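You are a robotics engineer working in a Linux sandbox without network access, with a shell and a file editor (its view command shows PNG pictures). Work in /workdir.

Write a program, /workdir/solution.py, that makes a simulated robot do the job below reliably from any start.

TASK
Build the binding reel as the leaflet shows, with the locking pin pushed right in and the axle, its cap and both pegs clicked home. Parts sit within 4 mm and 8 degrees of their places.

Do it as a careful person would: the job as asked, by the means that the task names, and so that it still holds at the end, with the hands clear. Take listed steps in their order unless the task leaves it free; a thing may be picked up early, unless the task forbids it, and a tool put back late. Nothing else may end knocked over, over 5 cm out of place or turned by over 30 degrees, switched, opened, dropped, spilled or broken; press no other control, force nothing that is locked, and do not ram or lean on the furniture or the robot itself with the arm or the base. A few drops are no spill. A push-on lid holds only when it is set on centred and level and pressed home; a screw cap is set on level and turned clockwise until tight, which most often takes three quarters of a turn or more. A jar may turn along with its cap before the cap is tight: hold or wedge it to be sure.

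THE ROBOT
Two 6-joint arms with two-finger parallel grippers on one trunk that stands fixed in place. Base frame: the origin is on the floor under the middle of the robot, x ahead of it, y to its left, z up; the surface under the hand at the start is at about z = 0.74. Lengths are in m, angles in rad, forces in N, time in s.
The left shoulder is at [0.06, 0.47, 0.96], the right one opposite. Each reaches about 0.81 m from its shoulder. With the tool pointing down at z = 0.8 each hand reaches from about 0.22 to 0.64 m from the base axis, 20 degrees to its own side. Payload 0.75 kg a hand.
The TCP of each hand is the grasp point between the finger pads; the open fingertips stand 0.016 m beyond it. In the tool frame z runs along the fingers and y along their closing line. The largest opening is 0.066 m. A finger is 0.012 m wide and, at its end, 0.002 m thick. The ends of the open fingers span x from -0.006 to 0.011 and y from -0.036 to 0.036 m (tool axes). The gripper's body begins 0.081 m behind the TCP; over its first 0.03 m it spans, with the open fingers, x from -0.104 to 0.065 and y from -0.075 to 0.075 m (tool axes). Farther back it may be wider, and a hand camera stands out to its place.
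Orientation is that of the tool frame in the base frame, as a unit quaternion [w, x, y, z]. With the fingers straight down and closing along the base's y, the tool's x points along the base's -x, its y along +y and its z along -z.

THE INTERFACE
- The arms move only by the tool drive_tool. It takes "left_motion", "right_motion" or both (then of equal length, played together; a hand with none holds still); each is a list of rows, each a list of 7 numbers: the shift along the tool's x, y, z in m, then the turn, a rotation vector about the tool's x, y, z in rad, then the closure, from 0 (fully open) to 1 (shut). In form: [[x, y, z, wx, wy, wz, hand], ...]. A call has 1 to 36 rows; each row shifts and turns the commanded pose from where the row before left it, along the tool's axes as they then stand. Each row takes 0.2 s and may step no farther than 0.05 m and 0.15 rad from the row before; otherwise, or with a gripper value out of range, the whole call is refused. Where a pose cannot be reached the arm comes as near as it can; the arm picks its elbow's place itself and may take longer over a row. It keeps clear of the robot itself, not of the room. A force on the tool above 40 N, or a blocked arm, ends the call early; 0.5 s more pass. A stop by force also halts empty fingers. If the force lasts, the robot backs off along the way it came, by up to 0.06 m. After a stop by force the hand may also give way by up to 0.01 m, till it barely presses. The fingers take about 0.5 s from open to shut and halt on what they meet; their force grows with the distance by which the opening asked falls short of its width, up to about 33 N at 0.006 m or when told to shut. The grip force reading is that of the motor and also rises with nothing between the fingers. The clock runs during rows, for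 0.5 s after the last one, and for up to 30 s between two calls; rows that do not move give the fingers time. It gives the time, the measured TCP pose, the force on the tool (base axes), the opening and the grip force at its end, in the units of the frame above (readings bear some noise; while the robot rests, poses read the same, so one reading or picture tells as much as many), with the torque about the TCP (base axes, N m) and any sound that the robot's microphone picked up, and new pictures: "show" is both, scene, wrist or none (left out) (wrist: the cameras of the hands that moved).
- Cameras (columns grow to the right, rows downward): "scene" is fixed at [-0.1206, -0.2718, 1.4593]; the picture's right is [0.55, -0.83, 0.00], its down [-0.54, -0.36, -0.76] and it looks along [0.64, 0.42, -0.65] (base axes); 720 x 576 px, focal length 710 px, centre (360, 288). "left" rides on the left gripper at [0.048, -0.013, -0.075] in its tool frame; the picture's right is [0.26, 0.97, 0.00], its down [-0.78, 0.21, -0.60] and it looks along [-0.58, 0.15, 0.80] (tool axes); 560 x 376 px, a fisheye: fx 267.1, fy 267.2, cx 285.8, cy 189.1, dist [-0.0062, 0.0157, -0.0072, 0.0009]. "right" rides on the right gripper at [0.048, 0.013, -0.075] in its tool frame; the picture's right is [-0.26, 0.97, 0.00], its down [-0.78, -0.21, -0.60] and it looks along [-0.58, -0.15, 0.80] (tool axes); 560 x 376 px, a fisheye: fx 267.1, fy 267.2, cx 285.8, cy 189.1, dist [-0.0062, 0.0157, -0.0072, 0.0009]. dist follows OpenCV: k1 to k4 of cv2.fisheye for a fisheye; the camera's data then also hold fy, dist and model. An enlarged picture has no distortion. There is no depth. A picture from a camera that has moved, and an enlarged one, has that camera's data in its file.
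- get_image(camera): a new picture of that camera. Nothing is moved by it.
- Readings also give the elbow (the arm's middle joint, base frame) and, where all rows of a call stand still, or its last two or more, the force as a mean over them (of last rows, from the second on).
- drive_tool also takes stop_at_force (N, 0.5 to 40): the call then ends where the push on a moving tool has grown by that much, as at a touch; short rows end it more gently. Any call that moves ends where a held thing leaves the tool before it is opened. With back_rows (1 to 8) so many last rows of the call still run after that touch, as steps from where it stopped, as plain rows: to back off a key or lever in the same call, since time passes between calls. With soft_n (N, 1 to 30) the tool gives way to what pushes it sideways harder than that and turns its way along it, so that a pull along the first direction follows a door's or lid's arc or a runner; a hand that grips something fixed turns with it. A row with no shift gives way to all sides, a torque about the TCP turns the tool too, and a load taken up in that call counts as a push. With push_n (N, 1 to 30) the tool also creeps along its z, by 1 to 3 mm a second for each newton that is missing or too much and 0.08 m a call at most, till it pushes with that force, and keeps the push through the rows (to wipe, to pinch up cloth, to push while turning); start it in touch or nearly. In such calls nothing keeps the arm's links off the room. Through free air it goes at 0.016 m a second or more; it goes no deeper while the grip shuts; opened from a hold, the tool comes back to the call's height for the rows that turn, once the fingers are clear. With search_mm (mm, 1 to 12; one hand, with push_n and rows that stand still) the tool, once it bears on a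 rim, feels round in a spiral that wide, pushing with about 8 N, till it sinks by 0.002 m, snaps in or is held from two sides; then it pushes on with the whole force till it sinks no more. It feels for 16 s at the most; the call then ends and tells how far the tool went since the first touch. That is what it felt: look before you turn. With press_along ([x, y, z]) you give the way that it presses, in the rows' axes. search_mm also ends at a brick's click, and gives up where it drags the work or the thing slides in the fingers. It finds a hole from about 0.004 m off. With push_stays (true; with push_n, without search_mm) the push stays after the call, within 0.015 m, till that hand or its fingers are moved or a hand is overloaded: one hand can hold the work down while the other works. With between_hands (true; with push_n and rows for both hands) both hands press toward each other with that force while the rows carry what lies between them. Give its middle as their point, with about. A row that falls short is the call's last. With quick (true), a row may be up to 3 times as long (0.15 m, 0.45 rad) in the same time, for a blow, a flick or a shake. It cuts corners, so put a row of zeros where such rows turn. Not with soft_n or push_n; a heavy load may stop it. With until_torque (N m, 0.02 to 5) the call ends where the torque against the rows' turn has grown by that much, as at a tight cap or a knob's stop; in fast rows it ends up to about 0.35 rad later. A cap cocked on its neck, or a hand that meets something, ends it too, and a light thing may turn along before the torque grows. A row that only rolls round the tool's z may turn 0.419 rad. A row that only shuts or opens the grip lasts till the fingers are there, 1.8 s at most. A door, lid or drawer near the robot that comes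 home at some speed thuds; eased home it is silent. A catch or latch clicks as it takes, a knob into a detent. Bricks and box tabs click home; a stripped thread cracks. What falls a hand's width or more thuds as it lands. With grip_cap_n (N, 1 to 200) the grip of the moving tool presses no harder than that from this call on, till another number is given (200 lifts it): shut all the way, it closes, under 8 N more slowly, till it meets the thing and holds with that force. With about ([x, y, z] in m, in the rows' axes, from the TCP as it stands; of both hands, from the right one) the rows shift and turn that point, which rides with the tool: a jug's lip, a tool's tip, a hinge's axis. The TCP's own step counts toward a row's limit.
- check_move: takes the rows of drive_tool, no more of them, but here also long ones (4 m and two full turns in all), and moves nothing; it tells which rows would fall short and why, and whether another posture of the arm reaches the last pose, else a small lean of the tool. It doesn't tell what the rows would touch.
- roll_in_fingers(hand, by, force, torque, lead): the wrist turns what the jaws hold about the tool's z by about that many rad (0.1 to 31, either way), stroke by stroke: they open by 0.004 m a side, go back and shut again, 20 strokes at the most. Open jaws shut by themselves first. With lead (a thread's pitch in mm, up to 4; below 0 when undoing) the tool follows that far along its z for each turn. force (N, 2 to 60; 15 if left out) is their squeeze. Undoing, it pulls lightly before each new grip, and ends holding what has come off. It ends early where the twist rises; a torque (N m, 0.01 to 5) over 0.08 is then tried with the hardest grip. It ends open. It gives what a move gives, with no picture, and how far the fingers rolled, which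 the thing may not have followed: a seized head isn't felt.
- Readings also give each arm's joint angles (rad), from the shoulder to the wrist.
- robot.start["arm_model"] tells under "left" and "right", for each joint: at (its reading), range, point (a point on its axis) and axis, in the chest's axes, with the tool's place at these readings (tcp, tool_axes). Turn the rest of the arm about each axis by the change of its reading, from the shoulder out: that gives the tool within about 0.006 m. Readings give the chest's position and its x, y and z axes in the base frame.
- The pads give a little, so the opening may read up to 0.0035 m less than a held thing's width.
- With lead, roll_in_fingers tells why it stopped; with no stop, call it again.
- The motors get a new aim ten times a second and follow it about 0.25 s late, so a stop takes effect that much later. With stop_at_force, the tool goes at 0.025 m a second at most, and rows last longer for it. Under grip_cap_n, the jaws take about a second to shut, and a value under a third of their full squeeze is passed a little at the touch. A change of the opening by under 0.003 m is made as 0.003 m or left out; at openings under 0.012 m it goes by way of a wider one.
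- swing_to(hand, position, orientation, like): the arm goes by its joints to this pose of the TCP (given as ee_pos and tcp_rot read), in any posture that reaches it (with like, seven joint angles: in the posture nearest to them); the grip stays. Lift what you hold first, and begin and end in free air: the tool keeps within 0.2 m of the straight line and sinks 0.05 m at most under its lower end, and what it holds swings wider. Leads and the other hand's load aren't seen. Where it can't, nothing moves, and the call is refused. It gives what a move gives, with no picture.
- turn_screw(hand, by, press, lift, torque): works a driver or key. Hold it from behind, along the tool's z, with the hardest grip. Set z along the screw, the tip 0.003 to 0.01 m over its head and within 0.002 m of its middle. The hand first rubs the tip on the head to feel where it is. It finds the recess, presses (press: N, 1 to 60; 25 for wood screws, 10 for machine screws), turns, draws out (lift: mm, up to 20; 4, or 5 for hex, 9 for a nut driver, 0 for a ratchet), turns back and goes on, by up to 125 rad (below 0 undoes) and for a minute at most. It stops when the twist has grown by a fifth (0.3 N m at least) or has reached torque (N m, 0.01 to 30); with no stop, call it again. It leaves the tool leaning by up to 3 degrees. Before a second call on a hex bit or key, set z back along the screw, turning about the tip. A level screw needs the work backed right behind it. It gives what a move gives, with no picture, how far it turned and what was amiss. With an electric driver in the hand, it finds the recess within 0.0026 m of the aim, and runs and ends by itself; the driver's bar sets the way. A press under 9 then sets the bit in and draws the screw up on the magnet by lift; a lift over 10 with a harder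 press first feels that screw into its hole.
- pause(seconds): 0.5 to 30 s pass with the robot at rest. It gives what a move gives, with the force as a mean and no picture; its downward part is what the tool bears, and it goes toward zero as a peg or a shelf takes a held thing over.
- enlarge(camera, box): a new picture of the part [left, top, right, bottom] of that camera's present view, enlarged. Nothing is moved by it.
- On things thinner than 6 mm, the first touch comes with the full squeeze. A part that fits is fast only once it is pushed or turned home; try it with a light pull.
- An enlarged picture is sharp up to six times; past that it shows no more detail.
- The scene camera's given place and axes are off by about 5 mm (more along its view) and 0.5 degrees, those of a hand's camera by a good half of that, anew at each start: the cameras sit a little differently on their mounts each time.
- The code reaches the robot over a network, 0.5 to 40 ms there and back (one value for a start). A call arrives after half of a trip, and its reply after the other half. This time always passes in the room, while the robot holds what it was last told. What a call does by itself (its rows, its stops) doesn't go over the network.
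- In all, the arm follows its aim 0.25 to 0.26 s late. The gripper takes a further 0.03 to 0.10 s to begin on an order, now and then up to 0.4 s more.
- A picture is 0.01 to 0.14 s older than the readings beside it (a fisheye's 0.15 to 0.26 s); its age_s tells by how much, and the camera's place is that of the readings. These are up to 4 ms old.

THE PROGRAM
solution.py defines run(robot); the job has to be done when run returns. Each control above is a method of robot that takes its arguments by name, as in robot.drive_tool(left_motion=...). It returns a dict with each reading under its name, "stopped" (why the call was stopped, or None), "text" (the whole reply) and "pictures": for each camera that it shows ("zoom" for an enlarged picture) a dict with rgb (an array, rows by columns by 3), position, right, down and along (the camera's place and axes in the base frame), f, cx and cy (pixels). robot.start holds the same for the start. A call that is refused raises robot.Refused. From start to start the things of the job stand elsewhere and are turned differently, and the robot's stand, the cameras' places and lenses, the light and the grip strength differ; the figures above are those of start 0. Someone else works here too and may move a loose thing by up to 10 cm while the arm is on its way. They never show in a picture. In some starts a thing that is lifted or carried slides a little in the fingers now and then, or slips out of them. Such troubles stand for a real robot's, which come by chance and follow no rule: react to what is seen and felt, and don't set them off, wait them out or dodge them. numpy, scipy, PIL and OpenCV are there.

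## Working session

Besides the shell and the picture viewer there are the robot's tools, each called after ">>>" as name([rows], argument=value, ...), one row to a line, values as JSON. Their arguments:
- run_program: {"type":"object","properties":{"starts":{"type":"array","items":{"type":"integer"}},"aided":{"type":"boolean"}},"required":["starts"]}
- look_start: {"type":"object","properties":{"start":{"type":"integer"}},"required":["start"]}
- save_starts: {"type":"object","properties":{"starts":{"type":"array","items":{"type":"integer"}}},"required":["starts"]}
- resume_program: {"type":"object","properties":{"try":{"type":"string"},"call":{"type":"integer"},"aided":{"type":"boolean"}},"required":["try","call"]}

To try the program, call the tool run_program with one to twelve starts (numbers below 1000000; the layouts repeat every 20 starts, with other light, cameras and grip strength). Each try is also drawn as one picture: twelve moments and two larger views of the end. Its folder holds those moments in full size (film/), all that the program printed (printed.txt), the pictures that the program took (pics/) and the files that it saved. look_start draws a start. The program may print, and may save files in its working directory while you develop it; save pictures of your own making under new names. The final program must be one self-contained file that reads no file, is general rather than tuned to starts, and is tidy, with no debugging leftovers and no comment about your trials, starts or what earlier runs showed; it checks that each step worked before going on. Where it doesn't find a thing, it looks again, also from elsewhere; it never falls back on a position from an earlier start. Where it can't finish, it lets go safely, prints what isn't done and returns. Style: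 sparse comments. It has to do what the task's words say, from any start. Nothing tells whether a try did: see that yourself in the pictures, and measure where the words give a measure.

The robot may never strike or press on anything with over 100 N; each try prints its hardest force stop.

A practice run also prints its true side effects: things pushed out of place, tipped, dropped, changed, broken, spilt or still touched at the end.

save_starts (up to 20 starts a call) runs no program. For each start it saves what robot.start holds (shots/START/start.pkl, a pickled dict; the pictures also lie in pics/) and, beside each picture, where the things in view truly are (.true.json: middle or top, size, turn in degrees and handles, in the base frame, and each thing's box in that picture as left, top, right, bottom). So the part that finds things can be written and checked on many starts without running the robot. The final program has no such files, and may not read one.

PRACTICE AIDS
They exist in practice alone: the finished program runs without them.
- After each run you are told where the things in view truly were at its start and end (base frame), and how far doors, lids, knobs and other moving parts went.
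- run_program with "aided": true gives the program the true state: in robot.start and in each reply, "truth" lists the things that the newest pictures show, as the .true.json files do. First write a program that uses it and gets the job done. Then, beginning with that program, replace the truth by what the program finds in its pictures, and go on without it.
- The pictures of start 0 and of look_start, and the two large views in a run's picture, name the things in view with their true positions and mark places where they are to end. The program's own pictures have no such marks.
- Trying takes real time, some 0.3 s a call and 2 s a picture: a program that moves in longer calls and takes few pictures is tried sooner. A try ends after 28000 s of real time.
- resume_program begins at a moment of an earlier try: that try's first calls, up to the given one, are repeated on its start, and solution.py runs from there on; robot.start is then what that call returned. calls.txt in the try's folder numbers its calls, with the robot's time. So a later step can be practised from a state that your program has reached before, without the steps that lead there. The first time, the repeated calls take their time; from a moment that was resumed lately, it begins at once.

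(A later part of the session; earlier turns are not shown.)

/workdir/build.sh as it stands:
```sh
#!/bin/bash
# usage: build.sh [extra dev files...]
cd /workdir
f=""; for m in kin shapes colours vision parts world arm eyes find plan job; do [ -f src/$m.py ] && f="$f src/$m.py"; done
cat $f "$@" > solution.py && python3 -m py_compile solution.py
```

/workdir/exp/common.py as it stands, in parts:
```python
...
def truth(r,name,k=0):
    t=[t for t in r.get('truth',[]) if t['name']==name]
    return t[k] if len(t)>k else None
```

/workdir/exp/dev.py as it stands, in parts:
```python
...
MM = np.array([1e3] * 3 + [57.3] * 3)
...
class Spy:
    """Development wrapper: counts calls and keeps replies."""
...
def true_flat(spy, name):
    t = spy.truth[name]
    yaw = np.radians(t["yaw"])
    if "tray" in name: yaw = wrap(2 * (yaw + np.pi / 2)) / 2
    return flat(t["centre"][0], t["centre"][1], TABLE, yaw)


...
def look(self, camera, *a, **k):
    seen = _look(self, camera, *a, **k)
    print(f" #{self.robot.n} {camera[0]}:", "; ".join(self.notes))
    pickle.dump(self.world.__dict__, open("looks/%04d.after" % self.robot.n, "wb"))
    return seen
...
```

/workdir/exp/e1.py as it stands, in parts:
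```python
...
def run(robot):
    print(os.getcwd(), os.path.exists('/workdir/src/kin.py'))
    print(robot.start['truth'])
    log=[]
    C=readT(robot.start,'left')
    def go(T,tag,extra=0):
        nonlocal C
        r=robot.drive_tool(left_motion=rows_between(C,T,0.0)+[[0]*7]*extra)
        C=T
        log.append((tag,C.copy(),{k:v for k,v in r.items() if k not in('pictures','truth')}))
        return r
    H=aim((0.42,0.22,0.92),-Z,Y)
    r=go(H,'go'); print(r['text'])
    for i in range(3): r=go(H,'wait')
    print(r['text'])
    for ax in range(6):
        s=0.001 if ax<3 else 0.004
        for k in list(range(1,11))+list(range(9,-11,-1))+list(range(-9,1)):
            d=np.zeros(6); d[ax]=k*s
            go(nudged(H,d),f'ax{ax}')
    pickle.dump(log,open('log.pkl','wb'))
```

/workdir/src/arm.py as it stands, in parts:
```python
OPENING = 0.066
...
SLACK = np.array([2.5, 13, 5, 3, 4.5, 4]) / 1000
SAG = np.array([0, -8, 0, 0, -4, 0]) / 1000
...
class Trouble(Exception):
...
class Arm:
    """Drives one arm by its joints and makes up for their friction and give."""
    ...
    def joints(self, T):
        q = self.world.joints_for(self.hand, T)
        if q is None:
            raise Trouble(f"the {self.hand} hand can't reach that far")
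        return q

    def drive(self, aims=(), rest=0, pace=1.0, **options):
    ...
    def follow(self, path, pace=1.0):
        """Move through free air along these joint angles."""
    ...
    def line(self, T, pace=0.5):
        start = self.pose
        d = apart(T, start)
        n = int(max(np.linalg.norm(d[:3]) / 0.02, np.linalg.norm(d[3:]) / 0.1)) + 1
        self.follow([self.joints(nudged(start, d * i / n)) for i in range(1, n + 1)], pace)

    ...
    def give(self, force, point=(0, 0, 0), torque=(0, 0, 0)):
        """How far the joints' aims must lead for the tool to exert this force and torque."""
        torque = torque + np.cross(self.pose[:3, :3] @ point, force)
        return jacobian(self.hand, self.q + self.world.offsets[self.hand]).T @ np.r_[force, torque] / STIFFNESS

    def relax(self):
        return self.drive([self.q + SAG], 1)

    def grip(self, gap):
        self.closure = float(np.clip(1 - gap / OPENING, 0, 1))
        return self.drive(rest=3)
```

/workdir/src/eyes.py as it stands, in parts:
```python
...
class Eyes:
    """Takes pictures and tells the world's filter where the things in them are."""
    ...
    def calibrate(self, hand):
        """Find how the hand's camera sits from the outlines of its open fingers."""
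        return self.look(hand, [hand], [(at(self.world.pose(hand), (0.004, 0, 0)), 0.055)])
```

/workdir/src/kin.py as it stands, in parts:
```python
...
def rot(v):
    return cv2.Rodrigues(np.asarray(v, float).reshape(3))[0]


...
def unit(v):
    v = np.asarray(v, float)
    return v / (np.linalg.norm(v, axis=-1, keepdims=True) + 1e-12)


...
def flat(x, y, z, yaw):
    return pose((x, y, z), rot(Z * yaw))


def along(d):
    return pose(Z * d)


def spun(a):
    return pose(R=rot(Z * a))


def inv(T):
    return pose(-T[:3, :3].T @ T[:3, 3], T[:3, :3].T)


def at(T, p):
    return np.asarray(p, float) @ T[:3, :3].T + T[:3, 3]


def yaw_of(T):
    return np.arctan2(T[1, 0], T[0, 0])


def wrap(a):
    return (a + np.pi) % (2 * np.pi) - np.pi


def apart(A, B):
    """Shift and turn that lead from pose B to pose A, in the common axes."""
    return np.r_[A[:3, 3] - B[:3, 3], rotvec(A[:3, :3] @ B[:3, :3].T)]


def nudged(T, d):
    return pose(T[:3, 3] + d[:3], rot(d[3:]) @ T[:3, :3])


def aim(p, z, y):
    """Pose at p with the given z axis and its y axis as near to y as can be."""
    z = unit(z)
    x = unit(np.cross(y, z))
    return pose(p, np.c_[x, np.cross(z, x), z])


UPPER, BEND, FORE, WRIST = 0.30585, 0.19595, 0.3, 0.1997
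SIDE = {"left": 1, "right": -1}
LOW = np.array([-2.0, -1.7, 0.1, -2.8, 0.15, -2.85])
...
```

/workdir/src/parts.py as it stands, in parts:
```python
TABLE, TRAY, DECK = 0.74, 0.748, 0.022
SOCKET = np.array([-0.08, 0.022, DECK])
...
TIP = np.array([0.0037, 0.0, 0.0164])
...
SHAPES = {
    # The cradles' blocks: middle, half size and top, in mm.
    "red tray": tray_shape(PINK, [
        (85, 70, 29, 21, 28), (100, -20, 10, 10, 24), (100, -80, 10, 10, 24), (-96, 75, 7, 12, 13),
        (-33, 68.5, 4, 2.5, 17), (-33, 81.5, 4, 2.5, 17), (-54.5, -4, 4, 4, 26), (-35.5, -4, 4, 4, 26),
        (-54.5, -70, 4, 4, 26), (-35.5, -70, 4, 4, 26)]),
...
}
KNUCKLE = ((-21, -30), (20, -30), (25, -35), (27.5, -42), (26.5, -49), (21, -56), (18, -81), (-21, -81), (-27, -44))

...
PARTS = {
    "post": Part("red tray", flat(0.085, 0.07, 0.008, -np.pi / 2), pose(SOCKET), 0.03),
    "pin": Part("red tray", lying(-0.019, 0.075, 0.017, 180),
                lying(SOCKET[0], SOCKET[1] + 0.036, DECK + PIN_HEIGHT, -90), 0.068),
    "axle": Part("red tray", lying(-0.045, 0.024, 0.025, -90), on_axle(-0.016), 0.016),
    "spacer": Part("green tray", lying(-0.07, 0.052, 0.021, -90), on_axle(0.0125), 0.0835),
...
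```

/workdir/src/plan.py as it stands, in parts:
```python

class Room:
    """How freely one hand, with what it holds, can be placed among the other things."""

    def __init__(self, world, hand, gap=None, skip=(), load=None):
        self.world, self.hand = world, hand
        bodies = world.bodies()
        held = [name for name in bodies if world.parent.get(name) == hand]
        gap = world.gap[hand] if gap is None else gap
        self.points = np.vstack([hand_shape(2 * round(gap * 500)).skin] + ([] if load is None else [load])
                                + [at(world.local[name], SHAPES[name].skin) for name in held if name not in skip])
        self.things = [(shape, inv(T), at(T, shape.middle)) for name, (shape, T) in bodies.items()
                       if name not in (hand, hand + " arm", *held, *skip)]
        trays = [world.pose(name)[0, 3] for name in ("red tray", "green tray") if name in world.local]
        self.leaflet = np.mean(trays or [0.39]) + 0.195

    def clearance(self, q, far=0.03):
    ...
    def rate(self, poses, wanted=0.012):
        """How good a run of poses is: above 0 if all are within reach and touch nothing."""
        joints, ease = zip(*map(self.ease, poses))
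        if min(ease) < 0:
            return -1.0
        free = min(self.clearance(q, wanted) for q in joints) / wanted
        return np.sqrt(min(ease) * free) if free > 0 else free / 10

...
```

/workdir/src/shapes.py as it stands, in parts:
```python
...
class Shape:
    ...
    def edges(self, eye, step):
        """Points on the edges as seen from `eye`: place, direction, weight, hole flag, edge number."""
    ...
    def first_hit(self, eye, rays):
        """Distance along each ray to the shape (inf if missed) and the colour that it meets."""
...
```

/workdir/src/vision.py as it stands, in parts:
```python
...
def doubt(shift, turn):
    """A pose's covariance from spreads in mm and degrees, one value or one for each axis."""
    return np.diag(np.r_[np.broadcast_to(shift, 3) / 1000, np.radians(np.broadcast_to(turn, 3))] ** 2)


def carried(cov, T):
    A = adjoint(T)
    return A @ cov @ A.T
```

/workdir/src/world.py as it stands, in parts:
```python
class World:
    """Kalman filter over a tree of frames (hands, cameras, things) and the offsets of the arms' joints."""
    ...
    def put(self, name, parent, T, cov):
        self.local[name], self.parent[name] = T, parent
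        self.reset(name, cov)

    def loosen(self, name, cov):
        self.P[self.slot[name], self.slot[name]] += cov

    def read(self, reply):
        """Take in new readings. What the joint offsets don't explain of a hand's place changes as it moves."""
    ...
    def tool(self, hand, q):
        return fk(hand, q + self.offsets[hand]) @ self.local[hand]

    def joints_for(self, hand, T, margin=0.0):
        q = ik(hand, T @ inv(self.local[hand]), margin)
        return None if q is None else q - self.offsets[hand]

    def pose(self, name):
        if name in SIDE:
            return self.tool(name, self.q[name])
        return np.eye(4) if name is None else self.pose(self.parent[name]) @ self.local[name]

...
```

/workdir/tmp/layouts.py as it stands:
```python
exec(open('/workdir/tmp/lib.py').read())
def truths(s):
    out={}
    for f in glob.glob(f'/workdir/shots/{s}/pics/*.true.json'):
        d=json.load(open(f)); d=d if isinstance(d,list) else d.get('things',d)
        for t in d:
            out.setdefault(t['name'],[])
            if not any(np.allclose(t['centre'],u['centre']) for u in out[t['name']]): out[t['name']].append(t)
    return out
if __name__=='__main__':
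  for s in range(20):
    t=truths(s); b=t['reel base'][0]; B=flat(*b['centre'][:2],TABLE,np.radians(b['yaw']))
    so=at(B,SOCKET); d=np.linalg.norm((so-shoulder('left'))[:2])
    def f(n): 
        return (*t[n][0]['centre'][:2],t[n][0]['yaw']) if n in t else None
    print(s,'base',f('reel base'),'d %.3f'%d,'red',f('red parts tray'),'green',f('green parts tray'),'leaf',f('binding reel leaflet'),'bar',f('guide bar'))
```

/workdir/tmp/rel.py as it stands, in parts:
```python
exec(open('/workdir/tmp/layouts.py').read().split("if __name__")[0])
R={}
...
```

```bash
cd /workdir && cat >> src/plan.py <<'E'


def grasps(point, straight, toward, closing, tilts, depth):
    """Tool poses that pinch `point` that deep behind the fingertips, at each tilt and either way round."""
    return [aim(point, np.cos(t) * straight + np.sin(t) * toward, k * closing) @ pose(Z * depth - TIP)
            for t in np.radians(tilts) for k in (1, -1)]


ANY_SPIN = np.radians(np.arange(-180, 180, 10))
# In the part's frame: how it is taken, its width there, and by what angles it may be turned about its z.
Hold = namedtuple("Hold", "hand grasps width spins")
HOLDS = {
    "post": Hold("left", grasps((0, 0, 0.07), -Z, Y, X, (15, 25, 35), 0.01), 0.024, [0]),
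    "pin": Hold("left", grasps((0, 0, 0.056), X, -Z, Y, (30, 38), 0.004), 0.008, ANY_SPIN),
    "axle": Hold("left", grasps((0, 0, 0.064), X, -Z, Y, (0, 15, 30), 0.008), 0.01, ANY_SPIN),
    "spacer": Hold("right", grasps((0, 0, 0), X, -Z, Y, (0, 20, 40), 0.003), 0.026, ANY_SPIN),
    "plain disc": Hold("right", grasps((-0.033, 0, 0), X, Y, Z, (0,), 0), 0.008, ANY_SPIN),
    "roll": Hold("right", grasps((-0.02, 0, 0), X, Y, Z, (0,), 0), 0.032, ANY_SPIN),
    "crank disc": Hold("right", grasps((-0.041, 0, 0), X, Y, Z, (0,), 0), 0.008, ANY_SPIN),
    "cap": Hold("right", grasps((0, 0, 0.01), X, -Z, Y, (0, 20, 40), 0.003), 0.027, ANY_SPIN),
    "first peg": Hold("left", grasps((0, 0, 0.033), -Z, X, Y, (25, 40), 0.006), 0.014, ANY_SPIN),
    "second peg": Hold("left", grasps((0, 0, 0.033), -Z, X, Y, (25, 40), 0.006), 0.014, ANY_SPIN),
    "bar": Hold("left", grasps((-0.012, 0, 0.007), -Z, X, Y, (20, 30, 40), 0.003), 0.022, [0, np.pi]),
}
SHORT = {"pin": 0.022, "roll": 0.02}


def best(options):
    """The (score, choice) pair with the highest score."""
    return max(options, key=lambda pair: pair[0])


def plan_place(world, name, grasp):
    """The best turn of a part about its axis for putting it in with this grasp: (score, place on the base)."""
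    hold, part = HOLDS[name], PARTS[name]
    room = Room(world, hold.hand, hold.width + 0.008, skip=(name, hold.hand == "left" and "right" or "left",
                                                            "left arm", "right arm"))
    places = [part.place @ spun(spin) for spin in hold.spins]
    return best((room.rate([world.pose("base") @ place @ along(d) @ grasp
                            for d in (SHORT.get(name, 0), part.stroke + 0.02)], 0.02), place) for place in places)


def plan_pick(world, name):
    """The grasp that suits both taking a part and putting it in: (score, grasp)."""
    hold, options = HOLDS[name], []
    room = Room(world, hold.hand, hold.width + 0.016, skip=(name, "left arm", "right arm", *SIDE))
    for grasp in hold.grasps:
        poses = [(world.pose(name) @ spun(spin) @ grasp, spun(spin) @ grasp) for spin in hold.spins]
        score, chosen = best((room.rate([T, T @ along(-0.04), nudged(T, np.r_[0.05 * Z, 0, 0, 0])], 0.008)
                              * (2 - T[2, 2]) / 3, G) for T, G in poses)
        options.append((score * max(plan_place(world, name, grasp)[0], 0.01), chosen))
    return best(options)
E
cat > tmp/p1.py <<'E'
exec(open('/workdir/tmp/layouts.py').read().split("if __name__")[0])
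def world_of(s):
    start=pickle.load(open(f'/workdir/shots/{s}/start.pkl','rb')); W=World(start); t=truths(s)
    def fl(n,tray=False):
        u=t[n][0]; yaw=np.radians(u['yaw'])
        return flat(*u['centre'][:2],TABLE,wrap(2*(yaw+np.pi/2))/2 if tray else yaw)
    c=doubt(1,1); W.put('base',None,fl('reel base'),c)
    for n in ('red','green'):
        if n+' parts tray' not in t: return None
        W.put(n+' tray',None,fl(n+' parts tray',True),c)
    for n,p in PARTS.items():
        W.put(n,p.tray,p.cradle if p.cradle is not None else inv(W.pose(p.tray))@fl('guide bar')@along(.008) if 'guide bar' in t else flat(.026,0,.008,0),c)
    return W
def goal_of(W):
    G=W.pose('green tray'); x=G[0,3]-.035
    y=.112
    while SHAPES['green tray'].clearance(at(inv(G)@flat(x,y,TABLE,np.pi),SHAPES['base'].skin)).min()<.022: y+=.003
    return flat(x,y,TABLE,np.pi)
if __name__=='__main__':
  for s in map(int,sys.argv[1:]):
    W=world_of(s)
    if W is None: print(s,'no tray'); continue
    W.local['base']=goal_of(W); print(s,W.local['base'][:2,3]); t=time.time()
    for n,p in PARTS.items():
        sc,G=plan_pick(W,n); s2,place=plan_place(W,n,G); h=HOLDS[n].hand
        A=W.pose(n)@G; B=W.pose('base')@place@G
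        print(f'  {n:11s} {sc/max(s2,.01):.2f} {s2:.2f} pick z',A[:3,2],'x',A[:3,0],'place z',B[:3,2],'x',B[:3,0],W.joints_for(h,B))
        W.put(n,'base',p.place,doubt(1,1))
    print(time.time()-t)
E
python3 tmp/p1.py 0 12 16
```

```text
0 no tray
12 [0.45 0.21]
  post        0.99 0.95 pick z [ 0.26  0.   -0.97] x [-0.97 -0.   -0.26] place z [-0.   -0.26 -0.97] x [ 0.    0.97 -0.26] [ 0.46  0.75  1.19  0.26  1.1  -1.22]
  pin         0.41 0.44 pick z [ 0.62 -0.   -0.79] x [ 0.79 -0.    0.62] place z [ 0.14 -0.62 -0.78] x [-0.11 -0.79  0.61] [0.29 0.73 1.59 0.99 0.72 1.05]
  axle        1.00 1.00 pick z [ 0. -0. -1.] x [-0.  1. -0.] place z [-0.   -0.94 -0.34] x [ 1. -0. -0.] [0.21 0.64 1.81 1.5  1.17 2.31]
  spacer      0.66 -1.00 pick z [-0.02  0.64 -0.77] x [-0.03  0.77  0.64] place z [0.64 0.   0.77] x [ 0.77 -0.   -0.64] None
  plain disc  -0.33 -1.00 pick z [-0.  0.  1.] x [-1.   -0.03 -0.  ] place z [-0. -0. -1.] x [-0. -1.  0.] None
  roll        0.55 -1.00 pick z [ 0.77  0.03 -0.64] x [0.64 0.02 0.77] place z [0.   0.77 0.64] x [ 0.    0.64 -0.77] None
  crank disc  0.88 0.22 pick z [ 0.64  0.02 -0.77] x [0.77 0.03 0.64] place z [ 0.    0.94 -0.34] x [-0.   -0.34 -0.94] [ 0.81  1.07  0.84  1.42  0.72 -1.69]
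  cap         0.88 0.34 pick z [-0.01  0.34 -0.94] x [-0.03  0.94  0.34] place z [ 0.34  0.72 -0.6 ] x [ 0.94 -0.26  0.22] [ 1.03  1.08  0.69  0.17  0.46 -2.06]
  first peg   0.97 0.71 pick z [ 0.37 -0.21 -0.91] x [ 0.78 -0.45  0.42] place z [-0.   -0.42 -0.91] x [-0.   -0.91  0.42] [0.24 0.64 1.63 0.58 0.84 1.42]
  second peg  0.92 0.75 pick z [ 0.49 -0.41 -0.77] x [ 0.59 -0.49  0.64] place z [ 0.11 -0.63 -0.77] x [ 0.13 -0.75  0.64] [0.17 0.53 2.01 1.18 0.71 0.94]
  bar         0.55 -0.02 pick z [ 0.09  0.33 -0.94] x [0.24 0.91 0.34] place z [ 0.34 -0.   -0.94] x [ 0.94 -0.    0.34] [ 0.55  0.41  1.95 -0.38  0.5  -2.29]
7.067866802215576
16 [0.4  0.11]
  post        0.99 0.94 pick z [ 0.25 -0.06 -0.97] x [-0.94  0.23 -0.26] place z [-0.   -0.26 -0.97] x [ 0.    0.97 -0.26] [ 0.67  0.76  1.17  0.23  1.06 -1.  ]
  pin         0.40 0.44 pick z [ 0.6  -0.15 -0.79] x [ 0.76 -0.19  0.62] place z [-0.   -0.62 -0.79] x [-0.   -0.79  0.62] [0.5  0.75 1.55 0.94 0.74 1.39]
  axle        0.99 1.00 pick z [ 0.06  0.25 -0.97] x [0.23 0.94 0.26] place z [ 0.26  0.17 -0.95] x [ 0.97 -0.04  0.25] [ 0.95  0.65  1.27 -0.33  1.22 -2.1 ]
  spacer      0.78 0.50 pick z [-0.    0.64 -0.77] x [ 0.   -0.77 -0.64] place z [ 0.64  0.38 -0.66] x [-0.77  0.32 -0.56] [ 1.08  0.84  1.11 -0.79  0.57  1.82]
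  plain disc  0.99 0.77 pick z [ 0.17 -0.   -0.98] x [-0.98 -0.   -0.17] place z [ 0.    0.94 -0.34] x [0.   0.34 0.94] [0.71 0.81 1.4  1.7  0.8  1.01]
  roll        0.99 0.19 pick z [ 0.17 -0.   -0.98] x [-0.98 -0.   -0.17] place z [ 0.    0.64 -0.77] x [0.   0.77 0.64] [0.85 0.79 1.08 0.63 0.81 2.09]
  crank disc  1.00 0.42 pick z [ 0. -0. -1.] x [-1. -0.  0.] place z [ 0.    0.64 -0.77] x [0.   0.77 0.64] [0.86 0.68 1.23 0.64 0.78 2.07]
  cap         0.87 0.67 pick z [-0.    0.64 -0.77] x [-0.    0.77  0.64] place z [ 0.64  0.38 -0.66] x [ 0.77 -0.32  0.56] [ 1.21  0.74  1.31 -0.98  0.6  -1.03]
  first peg   0.92 0.75 pick z [ 0.18 -0.62 -0.77] x [ 0.21 -0.74  0.64] place z [ 0.   -0.64 -0.77] x [ 0.   -0.77  0.64] [0.39 0.62 1.82 1.1  0.73 1.1 ]
  second peg  0.92 0.75 pick z [ 0.07 -0.64 -0.77] x [ 0.08 -0.76  0.64] place z [-0.   -0.64 -0.77] x [-0.   -0.77  0.64] [0.44 0.53 2.03 1.25 0.66 0.96]
  bar         0.52 -0.02 pick z [-0.31 -0.15 -0.94] x [-0.84 -0.41  0.34] place z [ 0.34 -0.   -0.94] x [ 0.94 -0.    0.34] [ 0.83  0.45  1.88 -0.45  0.61 -1.96]
8.996923208236694
```

```bash
cd /workdir && python3 - <<'E'
s=open('src/plan.py').read()
s=s.replace('(-0.012, 0, 0.007), -Z, X, Y, (20, 30, 40)','(-0.028, 0, 0.007), -Z, X, Y, (25, 33, 40)').replace('"roll": 0.02}','"roll": 0.026}')
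s=s.replace('''skip=(name, hold.hand == "left" and "right" or "left",
                                                            "left arm", "right arm"))''','skip=(name, *ROBOT))').replace('skip=(name, "left arm", "right arm", *SIDE))','skip=(name, *ROBOT))')
s=s.replace('''class Room:''','''ROBOT = "left", "right", "left arm", "right arm"


class Room:''',1)
s+='''

def base_clearance(world, B):
    """How far the base at pose B keeps from the trays and from the table's front edge."""
    outline = at(B, BASE_OUTLINE)
    trays = [world.pose(name) for name in ("red tray", "green tray")]
    front = (trays[0][0, 3] + trays[1][0, 3]) / 2 - 0.215
    return min(outline[:, 0].min() - front,
               *(np.linalg.norm(np.maximum(np.abs(at(inv(T), outline)[:, :2]) - (0.15, 0.125), 0), axis=1).min()
                 for T in trays))


def base_station(world):
    """Where the base has to stand for both hands to reach their work, with the axle toward the robot."""
    rooms, options = {hand: Room(world, hand) for hand in SIDE}, []
    middle = (world.pose("red tray")[:3, 3] + world.pose("green tray")[:3, 3]) / 2
    for x in middle[0] + np.arange(-0.06, 0.001, 0.015):
        for yaw in np.radians([160, 167, 174, 181]):
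            for y in np.arange(0.07, 0.28, 0.01):
                B = flat(x, y, TABLE, yaw)
                if base_clearance(world, B) > 0.02:
                    ease = [max(rooms[HOLDS[name].hand].ease(B @ PARTS[name].place @ spun(spin) @ grasp)[1]
                                for spin in spins for grasp in HOLDS[name].grasps[-2:])
                            for name, spins in (("post", [0]), ("plain disc", [-1.2, 1.2]))]
                    options.append((min(ease) + min(base_clearance(world, B), 0.035) * 5 + 0.2 * yaw, B))
    return best(options)[1]
'''
open('src/plan.py','w').write(s)
s=open('src/parts.py').read()
s=s.replace('''KNUCKLE =''','''BASE_OUTLINE = np.array([(x, y, 0) for x in np.linspace(-0.13, 0.13, 14) for y in np.linspace(-0.085, 0.085, 9)])
KNUCKLE =''')
open('src/parts.py','w').write(s)
s=open('tmp/p1.py').read()
s=s.replace("W.local['base']=goal_of(W); print(s,W.local['base'][:2,3]); t=time.time()","t=time.time(); W.local['base']=base_station(W); print(s,W.local['base'][:2,3],np.degrees(yaw_of(W.local['base'])).round(),end=' ')")
s=s.replace("""        print(f'  {n:11s} {sc/max(s2,.01):.2f} {s2:.2f} pick z',A[:3,2],'x',A[:3,0],'place z',B[:3,2],'x',B[:3,0],W.joints_for(h,B))
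""","""        if len(sys.argv)<4: print(f'  {n:11s} {sc/max(s2,.01):.2f} {s2:.2f} pick z',A[:3,2],'x',A[:3,0],'place z',B[:3,2],'x',B[:3,0],W.joints_for(h,B))
        else: print(f'{n[:3]} {sc/max(s2,.01):.1f}/{s2:.1f}',end=' ')
""").replace("print(time.time()-t)","print('%.0fs'%(time.time()-t))")
s=s.replace("""    def fl(n""","""    if 'red parts tray' not in t: t['red parts tray']=[dict(centre=(np.array(t['reel post'][0]['centre'])-rot(Z*np.radians(t['reel post'][0]['yaw']+96))@[.085,.07,0]),yaw=t['reel post'][0]['yaw']+6)] if 'reel post' in t else None
    if t['red parts tray'] is None: return None
    def fl(n""")
open('tmp/p1.py','w').write(s)
E
python3 tmp/p1.py $(seq 0 9) > tmp/o1 & python3 tmp/p1.py $(seq 10 19) > tmp/o2; wait; cat tmp/o1 tmp/o2
```

```text
0 [0.45 0.12] 174.0 pos 0.9/0.8 pin 0.4/0.4 axl 1.0/1.0 spa 0.8/0.4 pla 0.8/0.7 rol 0.9/0.5 cra 1.0/0.4 cap 0.9/0.6 fir 0.9/0.7 sec 1.0/0.7 bar 0.4/0.5 14s
1 [0.4  0.11] 174.0 pos 1.0/0.9 pin 0.4/0.4 axl 1.0/1.0 spa 0.8/0.5 pla 0.9/0.8 rol 1.0/0.5 cra 1.0/0.4 cap 0.8/0.7 fir 0.9/0.8 sec 0.9/0.8 bar 0.3/0.6 15s
2 [0.4  0.12] 174.0 pos 1.0/0.9 pin 0.5/0.5 axl 1.0/1.0 spa 0.8/0.5 pla 1.0/0.8 rol 1.0/0.5 cra 1.0/0.4 cap 0.9/0.7 fir 0.9/0.8 sec 0.9/0.8 bar 0.4/0.6 15s
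3 [0.44 0.15] 167.0 pos 0.9/0.9 pin 0.4/0.4 axl 1.0/1.0 spa 0.8/0.4 pla 0.7/0.7 rol 0.8/0.4 cra 1.0/0.4 cap 0.9/0.6 fir 0.9/0.8 sec 0.9/0.8 bar 0.5/0.4 15s
4 [0.45 0.16] 167.0 pos 1.0/0.8 pin 0.4/0.4 axl 1.0/1.0 spa 0.8/0.4 pla 0.7/0.7 rol 0.8/0.4 cra 1.0/0.4 cap 0.9/0.5 fir 0.9/0.8 sec 1.0/0.7 bar 0.5/0.3 17s
5 [0.43 0.08] -179.0 pos 0.8/0.8 pin 0.3/0.4 axl 1.0/1.0 spa 0.9/0.5 pla 0.9/0.7 rol 0.9/0.5 cra 1.0/0.4 cap 0.9/0.7 fir 1.0/0.7 sec 1.0/0.7 bar 0.5/0.6 15s
6 [0.4  0.12] 174.0 pos 1.0/0.9 pin 0.3/0.4 axl 1.0/1.0 spa 0.8/0.5 pla 0.9/0.8 rol 1.0/0.5 cra 1.0/0.4 cap 0.9/0.7 fir 0.9/0.8 sec 0.9/0.8 bar 0.4/0.6 15s
7 [0.44 0.12] 174.0 pos 0.9/0.8 pin 0.4/0.4 axl 1.0/1.0 spa 0.8/0.5 pla 0.8/0.7 rol 0.9/0.5 cra 1.0/0.4 cap 0.9/0.6 fir 0.9/0.7 sec 0.9/0.8 bar 0.4/0.5 13s
8 [0.38 0.07] -179.0 pos 1.0/0.9 pin 0.2/0.4 axl 1.0/1.0 spa 0.8/0.6 pla 1.0/0.9 rol 1.0/0.6 cra 1.0/0.4 cap 0.9/0.7 fir 0.9/0.8 sec 0.9/0.8 bar 0.3/0.7 16s
9 [0.4 0.2] 174.0 pos 1.0/1.0 pin 0.5/0.5 axl 1.0/1.0 spa 0.8/0.3 pla 0.5/0.6 rol 0.7/0.4 cra 1.0/0.4 cap 0.9/0.4 fir 0.9/0.8 sec 0.9/0.8 bar 0.4/0.5 13s
10 [0.35 0.2 ] 174.0 pos 1.0/1.0 pin 0.4/0.5 axl 0.9/1.0 spa 0.8/0.4 pla 0.6/0.7 rol 0.9/0.4 cra 1.0/0.4 cap 0.8/0.5 fir 0.9/0.8 sec 0.9/0.8 bar 0.4/0.6 17s
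11 [0.39 0.16] 174.0 pos 1.0/1.0 pin 0.5/0.5 axl 1.0/1.0 spa 0.8/0.4 pla 0.7/0.8 rol 0.9/0.5 cra 1.0/0.4 cap 0.8/0.5 fir 0.9/0.8 sec 0.9/0.8 bar 0.4/0.6 15s
12 [0.45 0.24] 167.0 pos 1.0/1.0 pin 0.4/0.4 axl 1.0/1.0 spa 0.7/-1.0 pla -0.3/0.3 rol 0.6/0.3 cra 0.9/0.3 cap 0.9/-1.0 fir 1.0/0.7 sec 0.9/0.8 bar 0.5/0.2 11s
13 [0.4  0.21] 174.0 pos 1.0/1.0 pin 0.5/0.5 axl 1.0/1.0 spa 0.7/0.3 pla -0.3/0.6 rol 0.7/0.4 cra 1.0/0.3 cap 0.9/0.4 fir 0.9/0.8 sec 0.9/0.8 bar 0.5/0.4 16s
14 [0.4  0.13] 174.0 pos 1.0/0.9 pin 0.5/0.5 axl 1.0/1.0 spa 0.8/0.5 pla 0.9/0.8 rol 0.9/0.5 cra 1.0/0.4 cap 0.9/0.6 fir 0.9/0.8 sec 0.9/0.8 bar 0.4/0.6 14s
15 [0.44 0.16] 167.0 pos 1.0/0.8 pin 0.4/0.4 axl 1.0/1.0 spa 0.8/0.3 pla 0.6/0.7 rol 0.8/0.4 cra 1.0/0.4 cap 0.9/0.5 fir 0.9/0.8 sec 1.0/0.7 bar 0.5/0.3 15s
16 [0.38 0.07] -179.0 pos 1.0/0.9 pin 0.4/0.4 axl 1.0/1.0 spa 0.8/0.6 pla 1.0/0.9 rol 1.0/0.6 cra 1.0/0.4 cap 0.9/0.7 fir 0.9/0.8 sec 0.9/0.8 bar 0.4/0.7 16s
17 [0.44 0.15] 167.0 pos 1.0/0.7 pin 0.3/0.4 axl 1.0/1.0 spa 0.8/0.4 pla 0.8/0.7 rol 0.9/0.4 cra 1.0/0.4 cap 0.9/0.6 fir 0.9/0.8 sec 0.9/0.8 bar 0.5/0.4 13s
18 [0.4  0.11] 174.0 pos 1.0/0.9 pin 0.3/0.4 axl 1.0/1.0 spa 0.8/0.5 pla 0.9/0.8 rol 1.0/0.5 cra 1.0/0.4 cap 0.9/0.7 fir 0.9/0.8 sec 0.9/0.8 bar 0.5/0.5 16s
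19 [0.33 0.12] -179.0 pos 0.9/1.0 pin 0.4/0.5 axl 0.9/1.0 spa 0.8/0.5 pla 0.9/0.9 rol 1.0/0.6 cra 1.0/0.4 cap 0.8/0.7 fir 0.9/0.8 sec 0.9/0.8 bar 0.4/0.7 17s
```

```bash
cd /workdir && python3 - <<'E'
import re
s=open('src/plan.py').read()
s=re.sub(r'Hold\("(left|right)", ','Hold(',s).replace('"hand grasps width spins"','"grasps width spins"')
a=s.index('def plan_place'); b=s.index('def base_clearance')
s=s[:a]+'''def plan_place(world, hand, name, grasp):
    """The best turn of a part about its axis for putting it in with this grasp: (score, place on the base)."""
    hold, part = HOLDS[name], PARTS[name]
    room = Room(world, hand, hold.width + 0.008, skip=(name, *ROBOT))
    places = [part.place @ spun(spin) for spin in hold.spins]
    return best((room.rate([world.pose("base") @ place @ along(d) @ grasp
                            for d in (SHORT.get(name, 0), part.stroke + 0.02)], 0.02), place) for place in places)


def plan_pick(world, name):
    """The hand and grasp that suit both taking a part and putting it in: (score, (hand, grasp))."""
    hold, options = HOLDS[name], []
    for hand in SIDE:
        room = Room(world, hand, hold.width + 0.016, skip=(name, *ROBOT))
        for grasp in hold.grasps:
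            poses = [(world.pose(name) @ spun(spin) @ grasp, spun(spin) @ grasp) for spin in hold.spins]
            score, chosen = best((room.rate([T, T @ along(-0.04), raised(T, 0.05)], 0.008) * (2 - T[2, 2]) / 3, G)
                                 for T, G in poses)
            if score > 0:
                score *= max(plan_place(world, hand, name, grasp)[0], 0.01)
            options.append((score * (1.3 if hand == OWNER[PARTS[name].tray] else 1), (hand, chosen)))
    return best(options)


def plan_view(world, hand, target, distance, shapes, want=None, keep=0.025):
    """Joint angles from which a hand's camera best sees these things near the target point, or None.

    `want` rates the line of sight.
    """
    room, bodies, mount, options = Room(world, hand), world.bodies(), world.local[hand + " camera"], []
    gaze = rot(Y * 0.2)
    for rise in np.radians([12, 25, 40, 55, 70, 88]):
        for turn in np.linspace(0, 2 * np.pi, int(20 * np.cos(rise)) + 1, endpoint=False):
            sight = rot(Z * turn) @ rot(Y * rise) @ X
            for far in (distance, 1.3 * distance, 1.7 * distance):
                poses = [aim(target - far * sight, sight, np.cross(Z, sight)) @ spun(roll) @ pose(R=gaze)
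                         @ pose(-mount[:3, 3]) for roll in np.arange(-3, 3) * np.pi / 3]
                score, q = best((ease - 0.05 * np.abs(q - world.q[hand]).sum(), q) if ease > 0 else (-9, q)
                                for q, ease in map(room.ease, poses))
                if score > -9:
                    options.append(((want(sight) if want else 1) * distance / far * np.clip(score + 0.8, 0.1, 1), q))
    chosen = 0, None
    for score, q in sorted(options, key=lambda pair: -pair[0]):
        if score <= chosen[0]:
            break
        if room.clearance(q, keep + 0.001) > keep:
            eye = (world.tool(hand, q) @ mount)[:3, 3]
            shown = min(share_in_sight(bodies, name, eye, target, (hand, hand + " arm")) for name in shapes)
            chosen = best([chosen, (score * shown, q)])
    return chosen[1]


def share_in_sight(bodies, name, eye, target, skip):
    """How much of a thing's edges near the target the other things leave in sight."""
    shape, T = bodies[name]
    points = at(T, shape.edges(at(inv(T), eye), 0.004)[0])
    points = points[np.argsort(np.linalg.norm(points - target, axis=1))[:120]]
    depth, free = np.linalg.norm(points - eye, axis=1), np.ones(len(points), bool)
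    for other, (shape, T) in bodies.items():
        if other != name and other not in skip:
            free &= shape.first_hit(at(inv(T), eye), unit(points - eye) @ T[:3, :3])[0] > depth - 0.002
    return free.mean()


'''+s[b:]
s=s.replace('rooms[HOLDS[name].hand]','rooms[OWNER[PARTS[name].tray]]').replace('''SHORT = {''','''OWNER = {"red tray": "left", "green tray": "right"}
SHORT = {''')
open('src/plan.py','w').write(s)
s=open('src/kin.py').read()
s=s.replace('''def aim(p''','''def raised(T, height):
    return along(height) @ T


def aim(p''')
open('src/kin.py','w').write(s)
s=open('tmp/p1.py').read()
s=s.replace("sc,G=plan_pick(W,n); s2,place=plan_place(W,n,G); h=HOLDS[n].hand","sc,(h,G)=plan_pick(W,n); s2,place=plan_place(W,h,n,G)").replace("{n[:3]} ","{n[:3]}{h[0].upper()} ").replace("{n:11s}","{n:11s} {h}")
open('tmp/p1.py','w').write(s)
E
python3 tmp/p1.py 12 13 9 10 0
```

```text
12 [0.45 0.24] 167.0 posL 1.3/1.0 pinL 0.5/0.4 axlL 1.3/1.0 spaL 0.5/0.5 plaL 0.8/0.9 rolR 0.7/0.3 craR 1.1/0.3 capR 1.1/-1.0 firL 1.3/0.7 secL 1.2/0.8 barL 0.7/0.2 13s
13 [0.4  0.21] 174.0 posL 1.3/1.0 pinL 0.6/0.5 axlL 1.3/1.0 spaL 0.7/0.5 plaL 0.9/0.9 rolR 0.9/0.4 craR 1.2/0.3 capR 1.1/0.4 firL 1.2/0.8 secL 1.2/0.8 barL 0.6/0.4 13s
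9 [0.4 0.2] 174.0 posL 1.3/1.0 pinL 0.6/0.5 axlL 1.3/1.0 spaR 1.0/0.3 plaL 0.8/0.9 rolR 0.9/0.4 craR 1.3/0.4 capR 1.2/0.4 firL 1.2/0.8 secL 1.2/0.8 barL 0.5/0.5 14s
10 [0.35 0.2 ] 174.0 posL 1.3/1.0 pinL 0.6/0.5 axlL 1.2/1.0 spaR 1.1/0.4 plaL 0.9/0.9 rolR 1.1/0.4 craR 1.3/0.4 capR 1.1/0.5 firL 1.2/0.8 secL 1.2/0.8 barL 0.5/0.6 14s
0 [0.45 0.12] 174.0 posL 1.1/0.8 pinL 0.5/0.4 axlL 1.3/1.0 spaR 1.0/0.4 plaR 1.0/0.7 rolR 1.1/0.5 craR 1.3/0.4 capR 1.2/0.6 firL 1.2/0.7 secL 1.3/0.7 barL 0.5/0.5 11s
```

```bash
cd /workdir && python3 - <<'E'
s=open('src/plan.py').read()
s=s.replace('''(("post", [0]), ("plain disc", [-1.2, 1.2]))]''','''(("post", [0]), ("roll", [-1.2, 1.2]), ("cap", [-1.2, -0.9, 0.9, 1.2]))]''')
open('src/plan.py','w').write(s)
E
python3 tmp/p1.py 12 13 3 15; python3 tmp/p1.py 12 | tail -7; python3 -c "
import pickle
s=pickle.load(open('shots/0/start.pkl','rb')); print([j['range'] for j in s['arm_model']['right']['joints']] if isinstance(s['arm_model']['right'],dict) and 'joints' in s['arm_model']['right'] else s['arm_model']['right'])"
```

```text
12 [0.45 0.22] -179.0 posL 1.3/1.0 pinL 0.5/0.5 axlL 1.3/1.0 spaL 0.5/0.5 plaL 0.8/0.9 rolL 0.3/0.6 craR 1.1/0.2 capR 1.1/0.3 firL 1.3/0.7 secL 1.2/0.8 barL 0.5/0.5 11s
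13 [0.4  0.21] 174.0 posL 1.3/1.0 pinL 0.6/0.5 axlL 1.3/1.0 spaL 0.7/0.5 plaL 0.9/0.9 rolR 0.9/0.4 craR 1.2/0.3 capR 1.1/0.4 firL 1.2/0.8 secL 1.2/0.8 barL 0.6/0.4 12s
3 [0.44 0.14] 174.0 posL 1.2/0.9 pinL 0.5/0.4 axlL 1.3/1.0 spaR 1.0/0.4 plaR 0.9/0.7 rolR 1.1/0.5 craR 1.3/0.4 capR 1.1/0.6 firL 1.2/0.8 secL 1.2/0.8 barL 0.6/0.5 11s
15 [0.44 0.15] 174.0 posL 1.3/0.8 pinL 0.5/0.4 axlL 1.3/1.0 spaR 0.9/0.4 plaR 0.7/0.7 rolR 1.0/0.5 craR 1.3/0.4 capR 1.2/0.6 firL 1.2/0.8 secL 1.3/0.7 barL 0.6/0.5 11s
  roll        left 0.27 0.56 pick z [ 0.77  0.03 -0.64] x [0.64 0.02 0.77] place z [ 0.01 -0.34 -0.94] x [ 0.02 -0.94  0.34] [0.43 0.42 1.58 0.37 1.01 1.84]
  crank disc  right 1.15 0.19 pick z [ 0.64  0.02 -0.77] x [0.77 0.03 0.64] place z [-0.02  0.94 -0.34] x [ 0.01 -0.34 -0.94] [ 0.83  1.11  0.76  1.38  0.72 -1.63]
  cap         right 1.09 0.31 pick z [-0.02  0.64 -0.77] x [-0.03  0.77  0.64] place z [ 0.63  0.67 -0.38] x [ 0.78 -0.54  0.32] [ 1.15  1.09  0.83 -1.38  0.31 -0.43]
  first peg   left 1.26 0.71 pick z [ 0.37 -0.21 -0.91] x [ 0.78 -0.45  0.42] place z [ 0.01 -0.42 -0.91] x [ 0.02 -0.91  0.42] [0.22 0.61 1.69 0.6  0.82 1.39]
  second peg  left 1.20 0.75 pick z [ 0.49 -0.41 -0.77] x [ 0.59 -0.49  0.64] place z [ 0.12 -0.63 -0.77] x [ 0.15 -0.75  0.64] [0.15 0.51 2.06 1.2  0.71 0.9 ]
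  bar         left 0.54 0.51 pick z [ 0.17  0.62 -0.77] x [0.2  0.74 0.64] place z [ 0.64  0.01 -0.77] x [0.77 0.01 0.64] [ 0.67  0.36  2.27 -1.72  0.42 -0.85]
10s
{'at': [0.90076, 0.25028, 0.0, 1.37898, 0.00105, 1.52856, 0.90111], 'range': [[-3.05433, 3.05433], [-1.81514, 1.22173], [0.0, 0.0], [0.03491, 3.10669], [-3.05433, 3.05433], [-1.8326, 2.19911], [-3.05433, 3.05433]], 'point': [[0.06, -0.47, -0.0481], [0.06, -0.47, 0.0], [0.06, -0.47, 0.0], [0.142, -0.3666, 0.2759], [0.266, -0.2101, 0.2642], [0.328, -0.1318, 0.2584], [0.3268, -0.1331, 0.1536]], 'axis': [[0.0, 0.0, 1.0], [-0.7838, 0.621, 0.0], [0.0, 0.0, 0.0], [-0.7838, 0.621, 0.0], [0.62, 0.7824, -0.0585], [-0.7837, 0.6211, 0.0011], [-0.011, -0.0121, -0.9999]], 'slides': [False, False, False, False, False, False, False], 'tcp': [0.3258, -0.1342, 0.0587], 'tool_axes': [[-0.9999, 0.0012, 0.0102], [0.0011, 0.9999, -0.0121], [-0.0102, -0.0121, -0.9999]]}
```

```bash
cd /workdir && python3 - <<'E'
s=open('src/plan.py').read()
s=s.replace('''    front = (trays[0][0, 3] + trays[1][0, 3]) / 2 - 0.215
    return min(outline[:, 0].min() - front,''','''    ahead = outline[:, 0] - (trays[0][0, 3] + trays[1][0, 3]) / 2
    return min(0.215 - np.abs(ahead).max(),''').replace("from the trays and from the table's front edge","from the trays, the leaflet and the table's front edge")
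s+='''

def base_route(world, goal):
    """Poses of the base in small steps: to a spot with room to turn, round, and on to the goal."""
    B = world.pose("base")
    start, end = np.r_[B[:2, 3], yaw_of(B)], np.r_[goal[:2, 3], yaw_of(B) + wrap(yaw_of(goal) - yaw_of(B))]
    spots = [end[:2] + (x, y) for x in np.arange(-0.03, 0.07, 0.015) for y in np.arange(0, 0.17, 0.015)]
    pivot = best((min(0.035, *(base_clearance(world, flat(*p, TABLE, yaw)) for yaw in np.linspace(start[2], end[2], 12)))
                  - 0.1 * np.linalg.norm([p - start[:2], p - end[:2]], axis=1).sum(), p) for p in [start[:2], *spots])[1]
    corners = [start, np.r_[pivot, start[2]], np.r_[pivot, end[2]], end]
    return [flat(x, y, TABLE, yaw) for a, b in zip(corners, corners[1:])
            for x, y, yaw in np.linspace(a, b, int(np.linalg.norm((b - a) * (1, 1, 0.12)) / 0.008) + 2)[1:]]


def plan_tow(world, route):
    """The hand and grasp on the socket that take the base farthest along the route: (hand, grasp, steps)."""
    options = []
    for hand in SIDE:
        room = Room(world, hand, OPENING, skip=("base", *ROBOT))
        for grasp in grasps(SOCKET + 0.007 * Z, -Z, Y, X, (-30, -20, -10, 0, 10, 20, 30), 0):
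            T = world.pose("base") @ grasp
            rates = [room.rate([T, T @ along(-0.06)], 0.02)]
            for B in route[::3]:
                q, ease = room.ease(B @ grasp)
                if rates[-1] < 0.35 or ease < 0.15 or abs(q[5]) > 2.45:
                    break
                rates.append(room.rate([B @ grasp], 0.02))
            steps = min(3 * len(rates) - 3, len(route))
            options.append((steps + 6 * min(rates) + 2 * abs(grasp[2, 2]), (hand, grasp, steps)))
    return best(options)[1]
'''
open('src/plan.py','w').write(s)
E
cat > src/job.py <<'E'


ON_TABLE = doubt((8, 8, 0.3), (0.1, 0.1, 3))
BASE_DRAG, BASE_RADIUS = 9.0, 0.14


def level(T):
    return flat(T[0, 3], T[1, 3], TABLE, yaw_of(T))


def distance(A, B):
    return np.linalg.norm(apart(A, B) * (1, 1, 1, 0.12, 0.12, 0.12))


class Job:
    def __init__(self, robot):
        self.robot, self.world = robot, World(robot.start)
        self.eyes = Eyes(robot, self.world)
        self.arms = {hand: Arm(robot, self.world, hand) for hand in SIDE}

    def rest_joints(self, hand):
        return self.world.joints_for(hand, aim((0.3, 0.47 * SIDE[hand] - 0.05, 1.04), -Z, Y))

    def travel(self, hand, q):
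        """Move through free air; if there is no direct way, the other arm makes room and this one goes by its rest."""
        other = OTHER[hand]
        for mover, goal in ((None, None), (other, self.rest_joints(other)), (hand, self.rest_joints(hand))):
            path = mover and Room(self.world, mover).route(goal)
            if path:
                self.arms[mover].follow(path)
            path = Room(self.world, hand).route(q)
            if path:
                return self.arms[hand].follow(path)
        raise Trouble(f"no free way for the {hand} arm")

    def go(self, hand, T):
        self.travel(hand, self.arms[hand].joints(T))

    def park(self, hand):
        self.travel(hand, self.rest_joints(hand))

    def spot(self, name):
        return at(self.world.pose(name), SHAPES[name].middle), SHAPES[name].radius * 1.1 + 0.008

    def inspect(self, hand, name, distance, also=(), spots=()):
        q = plan_view(self.world, hand, self.spot(name)[0], distance, [name], lambda sight: -sight[2])
        if q is not None:
            self.travel(hand, q)
        return self.eyes.look(hand, [name, *also], spots)

    def tow(self):
        """Slide and turn the base, held by its socket, to where both hands can work on it."""
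        world, goal = self.world, base_station(self.world)
        for _ in range(6):
            if distance(world.pose("base"), goal) < 0.014:
                return
            route = base_route(world, goal)
            hand, grasp, steps = plan_tow(world, route)
            arm = self.arms[hand]
            print("tow", hand, steps, len(route))
            arm.grip(OPENING)
            self.go(hand, world.pose("base") @ grasp @ along(-0.06))
            self.eyes.look(hand, ["base"])
            arm.line(world.pose("base") @ grasp)
            arm.grip(0)
            self.drag(arm, route[:steps], grasp)
            arm.relax()
            arm.grip(OPENING)
            arm.line(arm.pose @ along(-0.06))
            world.put("base", None, level(world.pose("base")), ON_TABLE)
            self.eyes.look(hand, ["base", "red tray", "green tray"])
            print("base off", apart(world.pose("base"), goal) * MM)

    def drag(self, arm, route, grasp):
        world = self.world
        for _ in range(len(route) + 4):
            B = level(world.pose("base"))
            nearest = np.argmin([distance(B, step) for step in route])
            route = route[nearest:]
            if len(route) <= 2 and distance(B, route[-1]) < 0.007:
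                return
            goal, held = route[min(4, len(route) - 1)], inv(B) @ arm.pose
            twist = apart(goal, B)
            speed = np.hypot(np.linalg.norm(twist[:2]), BASE_RADIUS * twist[5])
            lead = arm.give(BASE_DRAG * twist[:3] / speed, inv(held)[:3, 3], BASE_DRAG * BASE_RADIUS ** 2 * twist[3:] / speed)
            cammed = pose(np.r_[held[:2, 3], grasp[2, 3]], rot(Z * yaw_of(held @ inv(grasp))) @ grasp[:3, :3])
            q = arm.joints(goal @ cammed)
            arm.drive([q + lead + SAG + SLACK * np.clip((q - arm.q) / 0.01, -1, 1)], pace=0.6)
            world.local["base"] = level(arm.pose @ inv(held))
            world.loosen("base", carried(doubt((4, 4, 1), (1, 1, 6)), pose(SOCKET)))
            self.eyes.look(arm.hand, ["base"])
            print("   left", len(route), "off", apart(world.pose("base"), goal) * MM, "cam", np.degrees(yaw_of(inv(world.pose("base")) @ arm.pose @ inv(grasp))).round(), arm.gap)
E
sed -i 's/^SIDE = {"left": 1, "right": -1}/SIDE, OTHER = {"left": 1, "right": -1}, {"left": "right", "right": "left"}/' src/kin.py
cat >> exp/dev.py <<'E'


def checkpoint(job, tag):
    pickle.dump((job.robot.n, job), open(f"ck_{tag}.pkl", "wb"))
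    print(f"== {tag} call {job.robot.n} t {job.robot.last['t']}")


def restore(robot, path):
    n, job = pickle.load(open("/workdir/runs/" + path, "rb"))
    spy = Spy(robot, n)
    job.robot = job.eyes.robot = spy
    for a in job.arms.values():
        a.robot = spy
    return job


def cheat(job):
    w, spy = job.world, job.robot
    spy.get_image(camera="scene")
    rng = np.random.default_rng(1)
    if "red tray" not in spy.truth:
        t = spy.truth["post"]; yaw = np.radians(t["yaw"] + 96)
        spy.truth["red tray"] = dict(centre=np.array(t["centre"]) - rot(Z * yaw) @ [.085, .07, 0], yaw=t["yaw"] + 6)
    for n in ("base", "red tray", "green tray"):
        w.put(n, None, true_flat(spy, n) @ flat(*rng.normal(size=2) * .004, 0, rng.normal() * .02), ON_TABLE)
    for n, p in PARTS.items():
        T = p.cradle if p.cradle is not None else inv(true_flat(spy, p.tray)) @ true_flat(spy, "bar") @ along(.008)
        w.put(n, p.tray, T, carried(doubt((1.5, 1.5, .5), (1, 1, 4)), pose(R=T[:3, :3].T)))
E
cat > exp/f2.py <<'E'


def run(robot):
    job = Job(Spy(robot)); cheat(job)
    for h in SIDE: job.eyes.calibrate(h)
    job.inspect("left", "red tray", 0.33, ["base"])
    job.inspect("right", "green tray", 0.33, ["base"])
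    job.park("right")
    job.inspect("left", "base", 0.3, ["red tray", "green tray"])
    checkpoint(job, "seen")
    job.tow()
    checkpoint(job, "towed")
    job.robot.get_image(camera="scene")
    print("true base off", apart(true_flat(job.robot, "base"), job.world.pose("base")) * MM)
E
./build.sh exp/dev.py exp/f2.py
```

```text
(no output)
```

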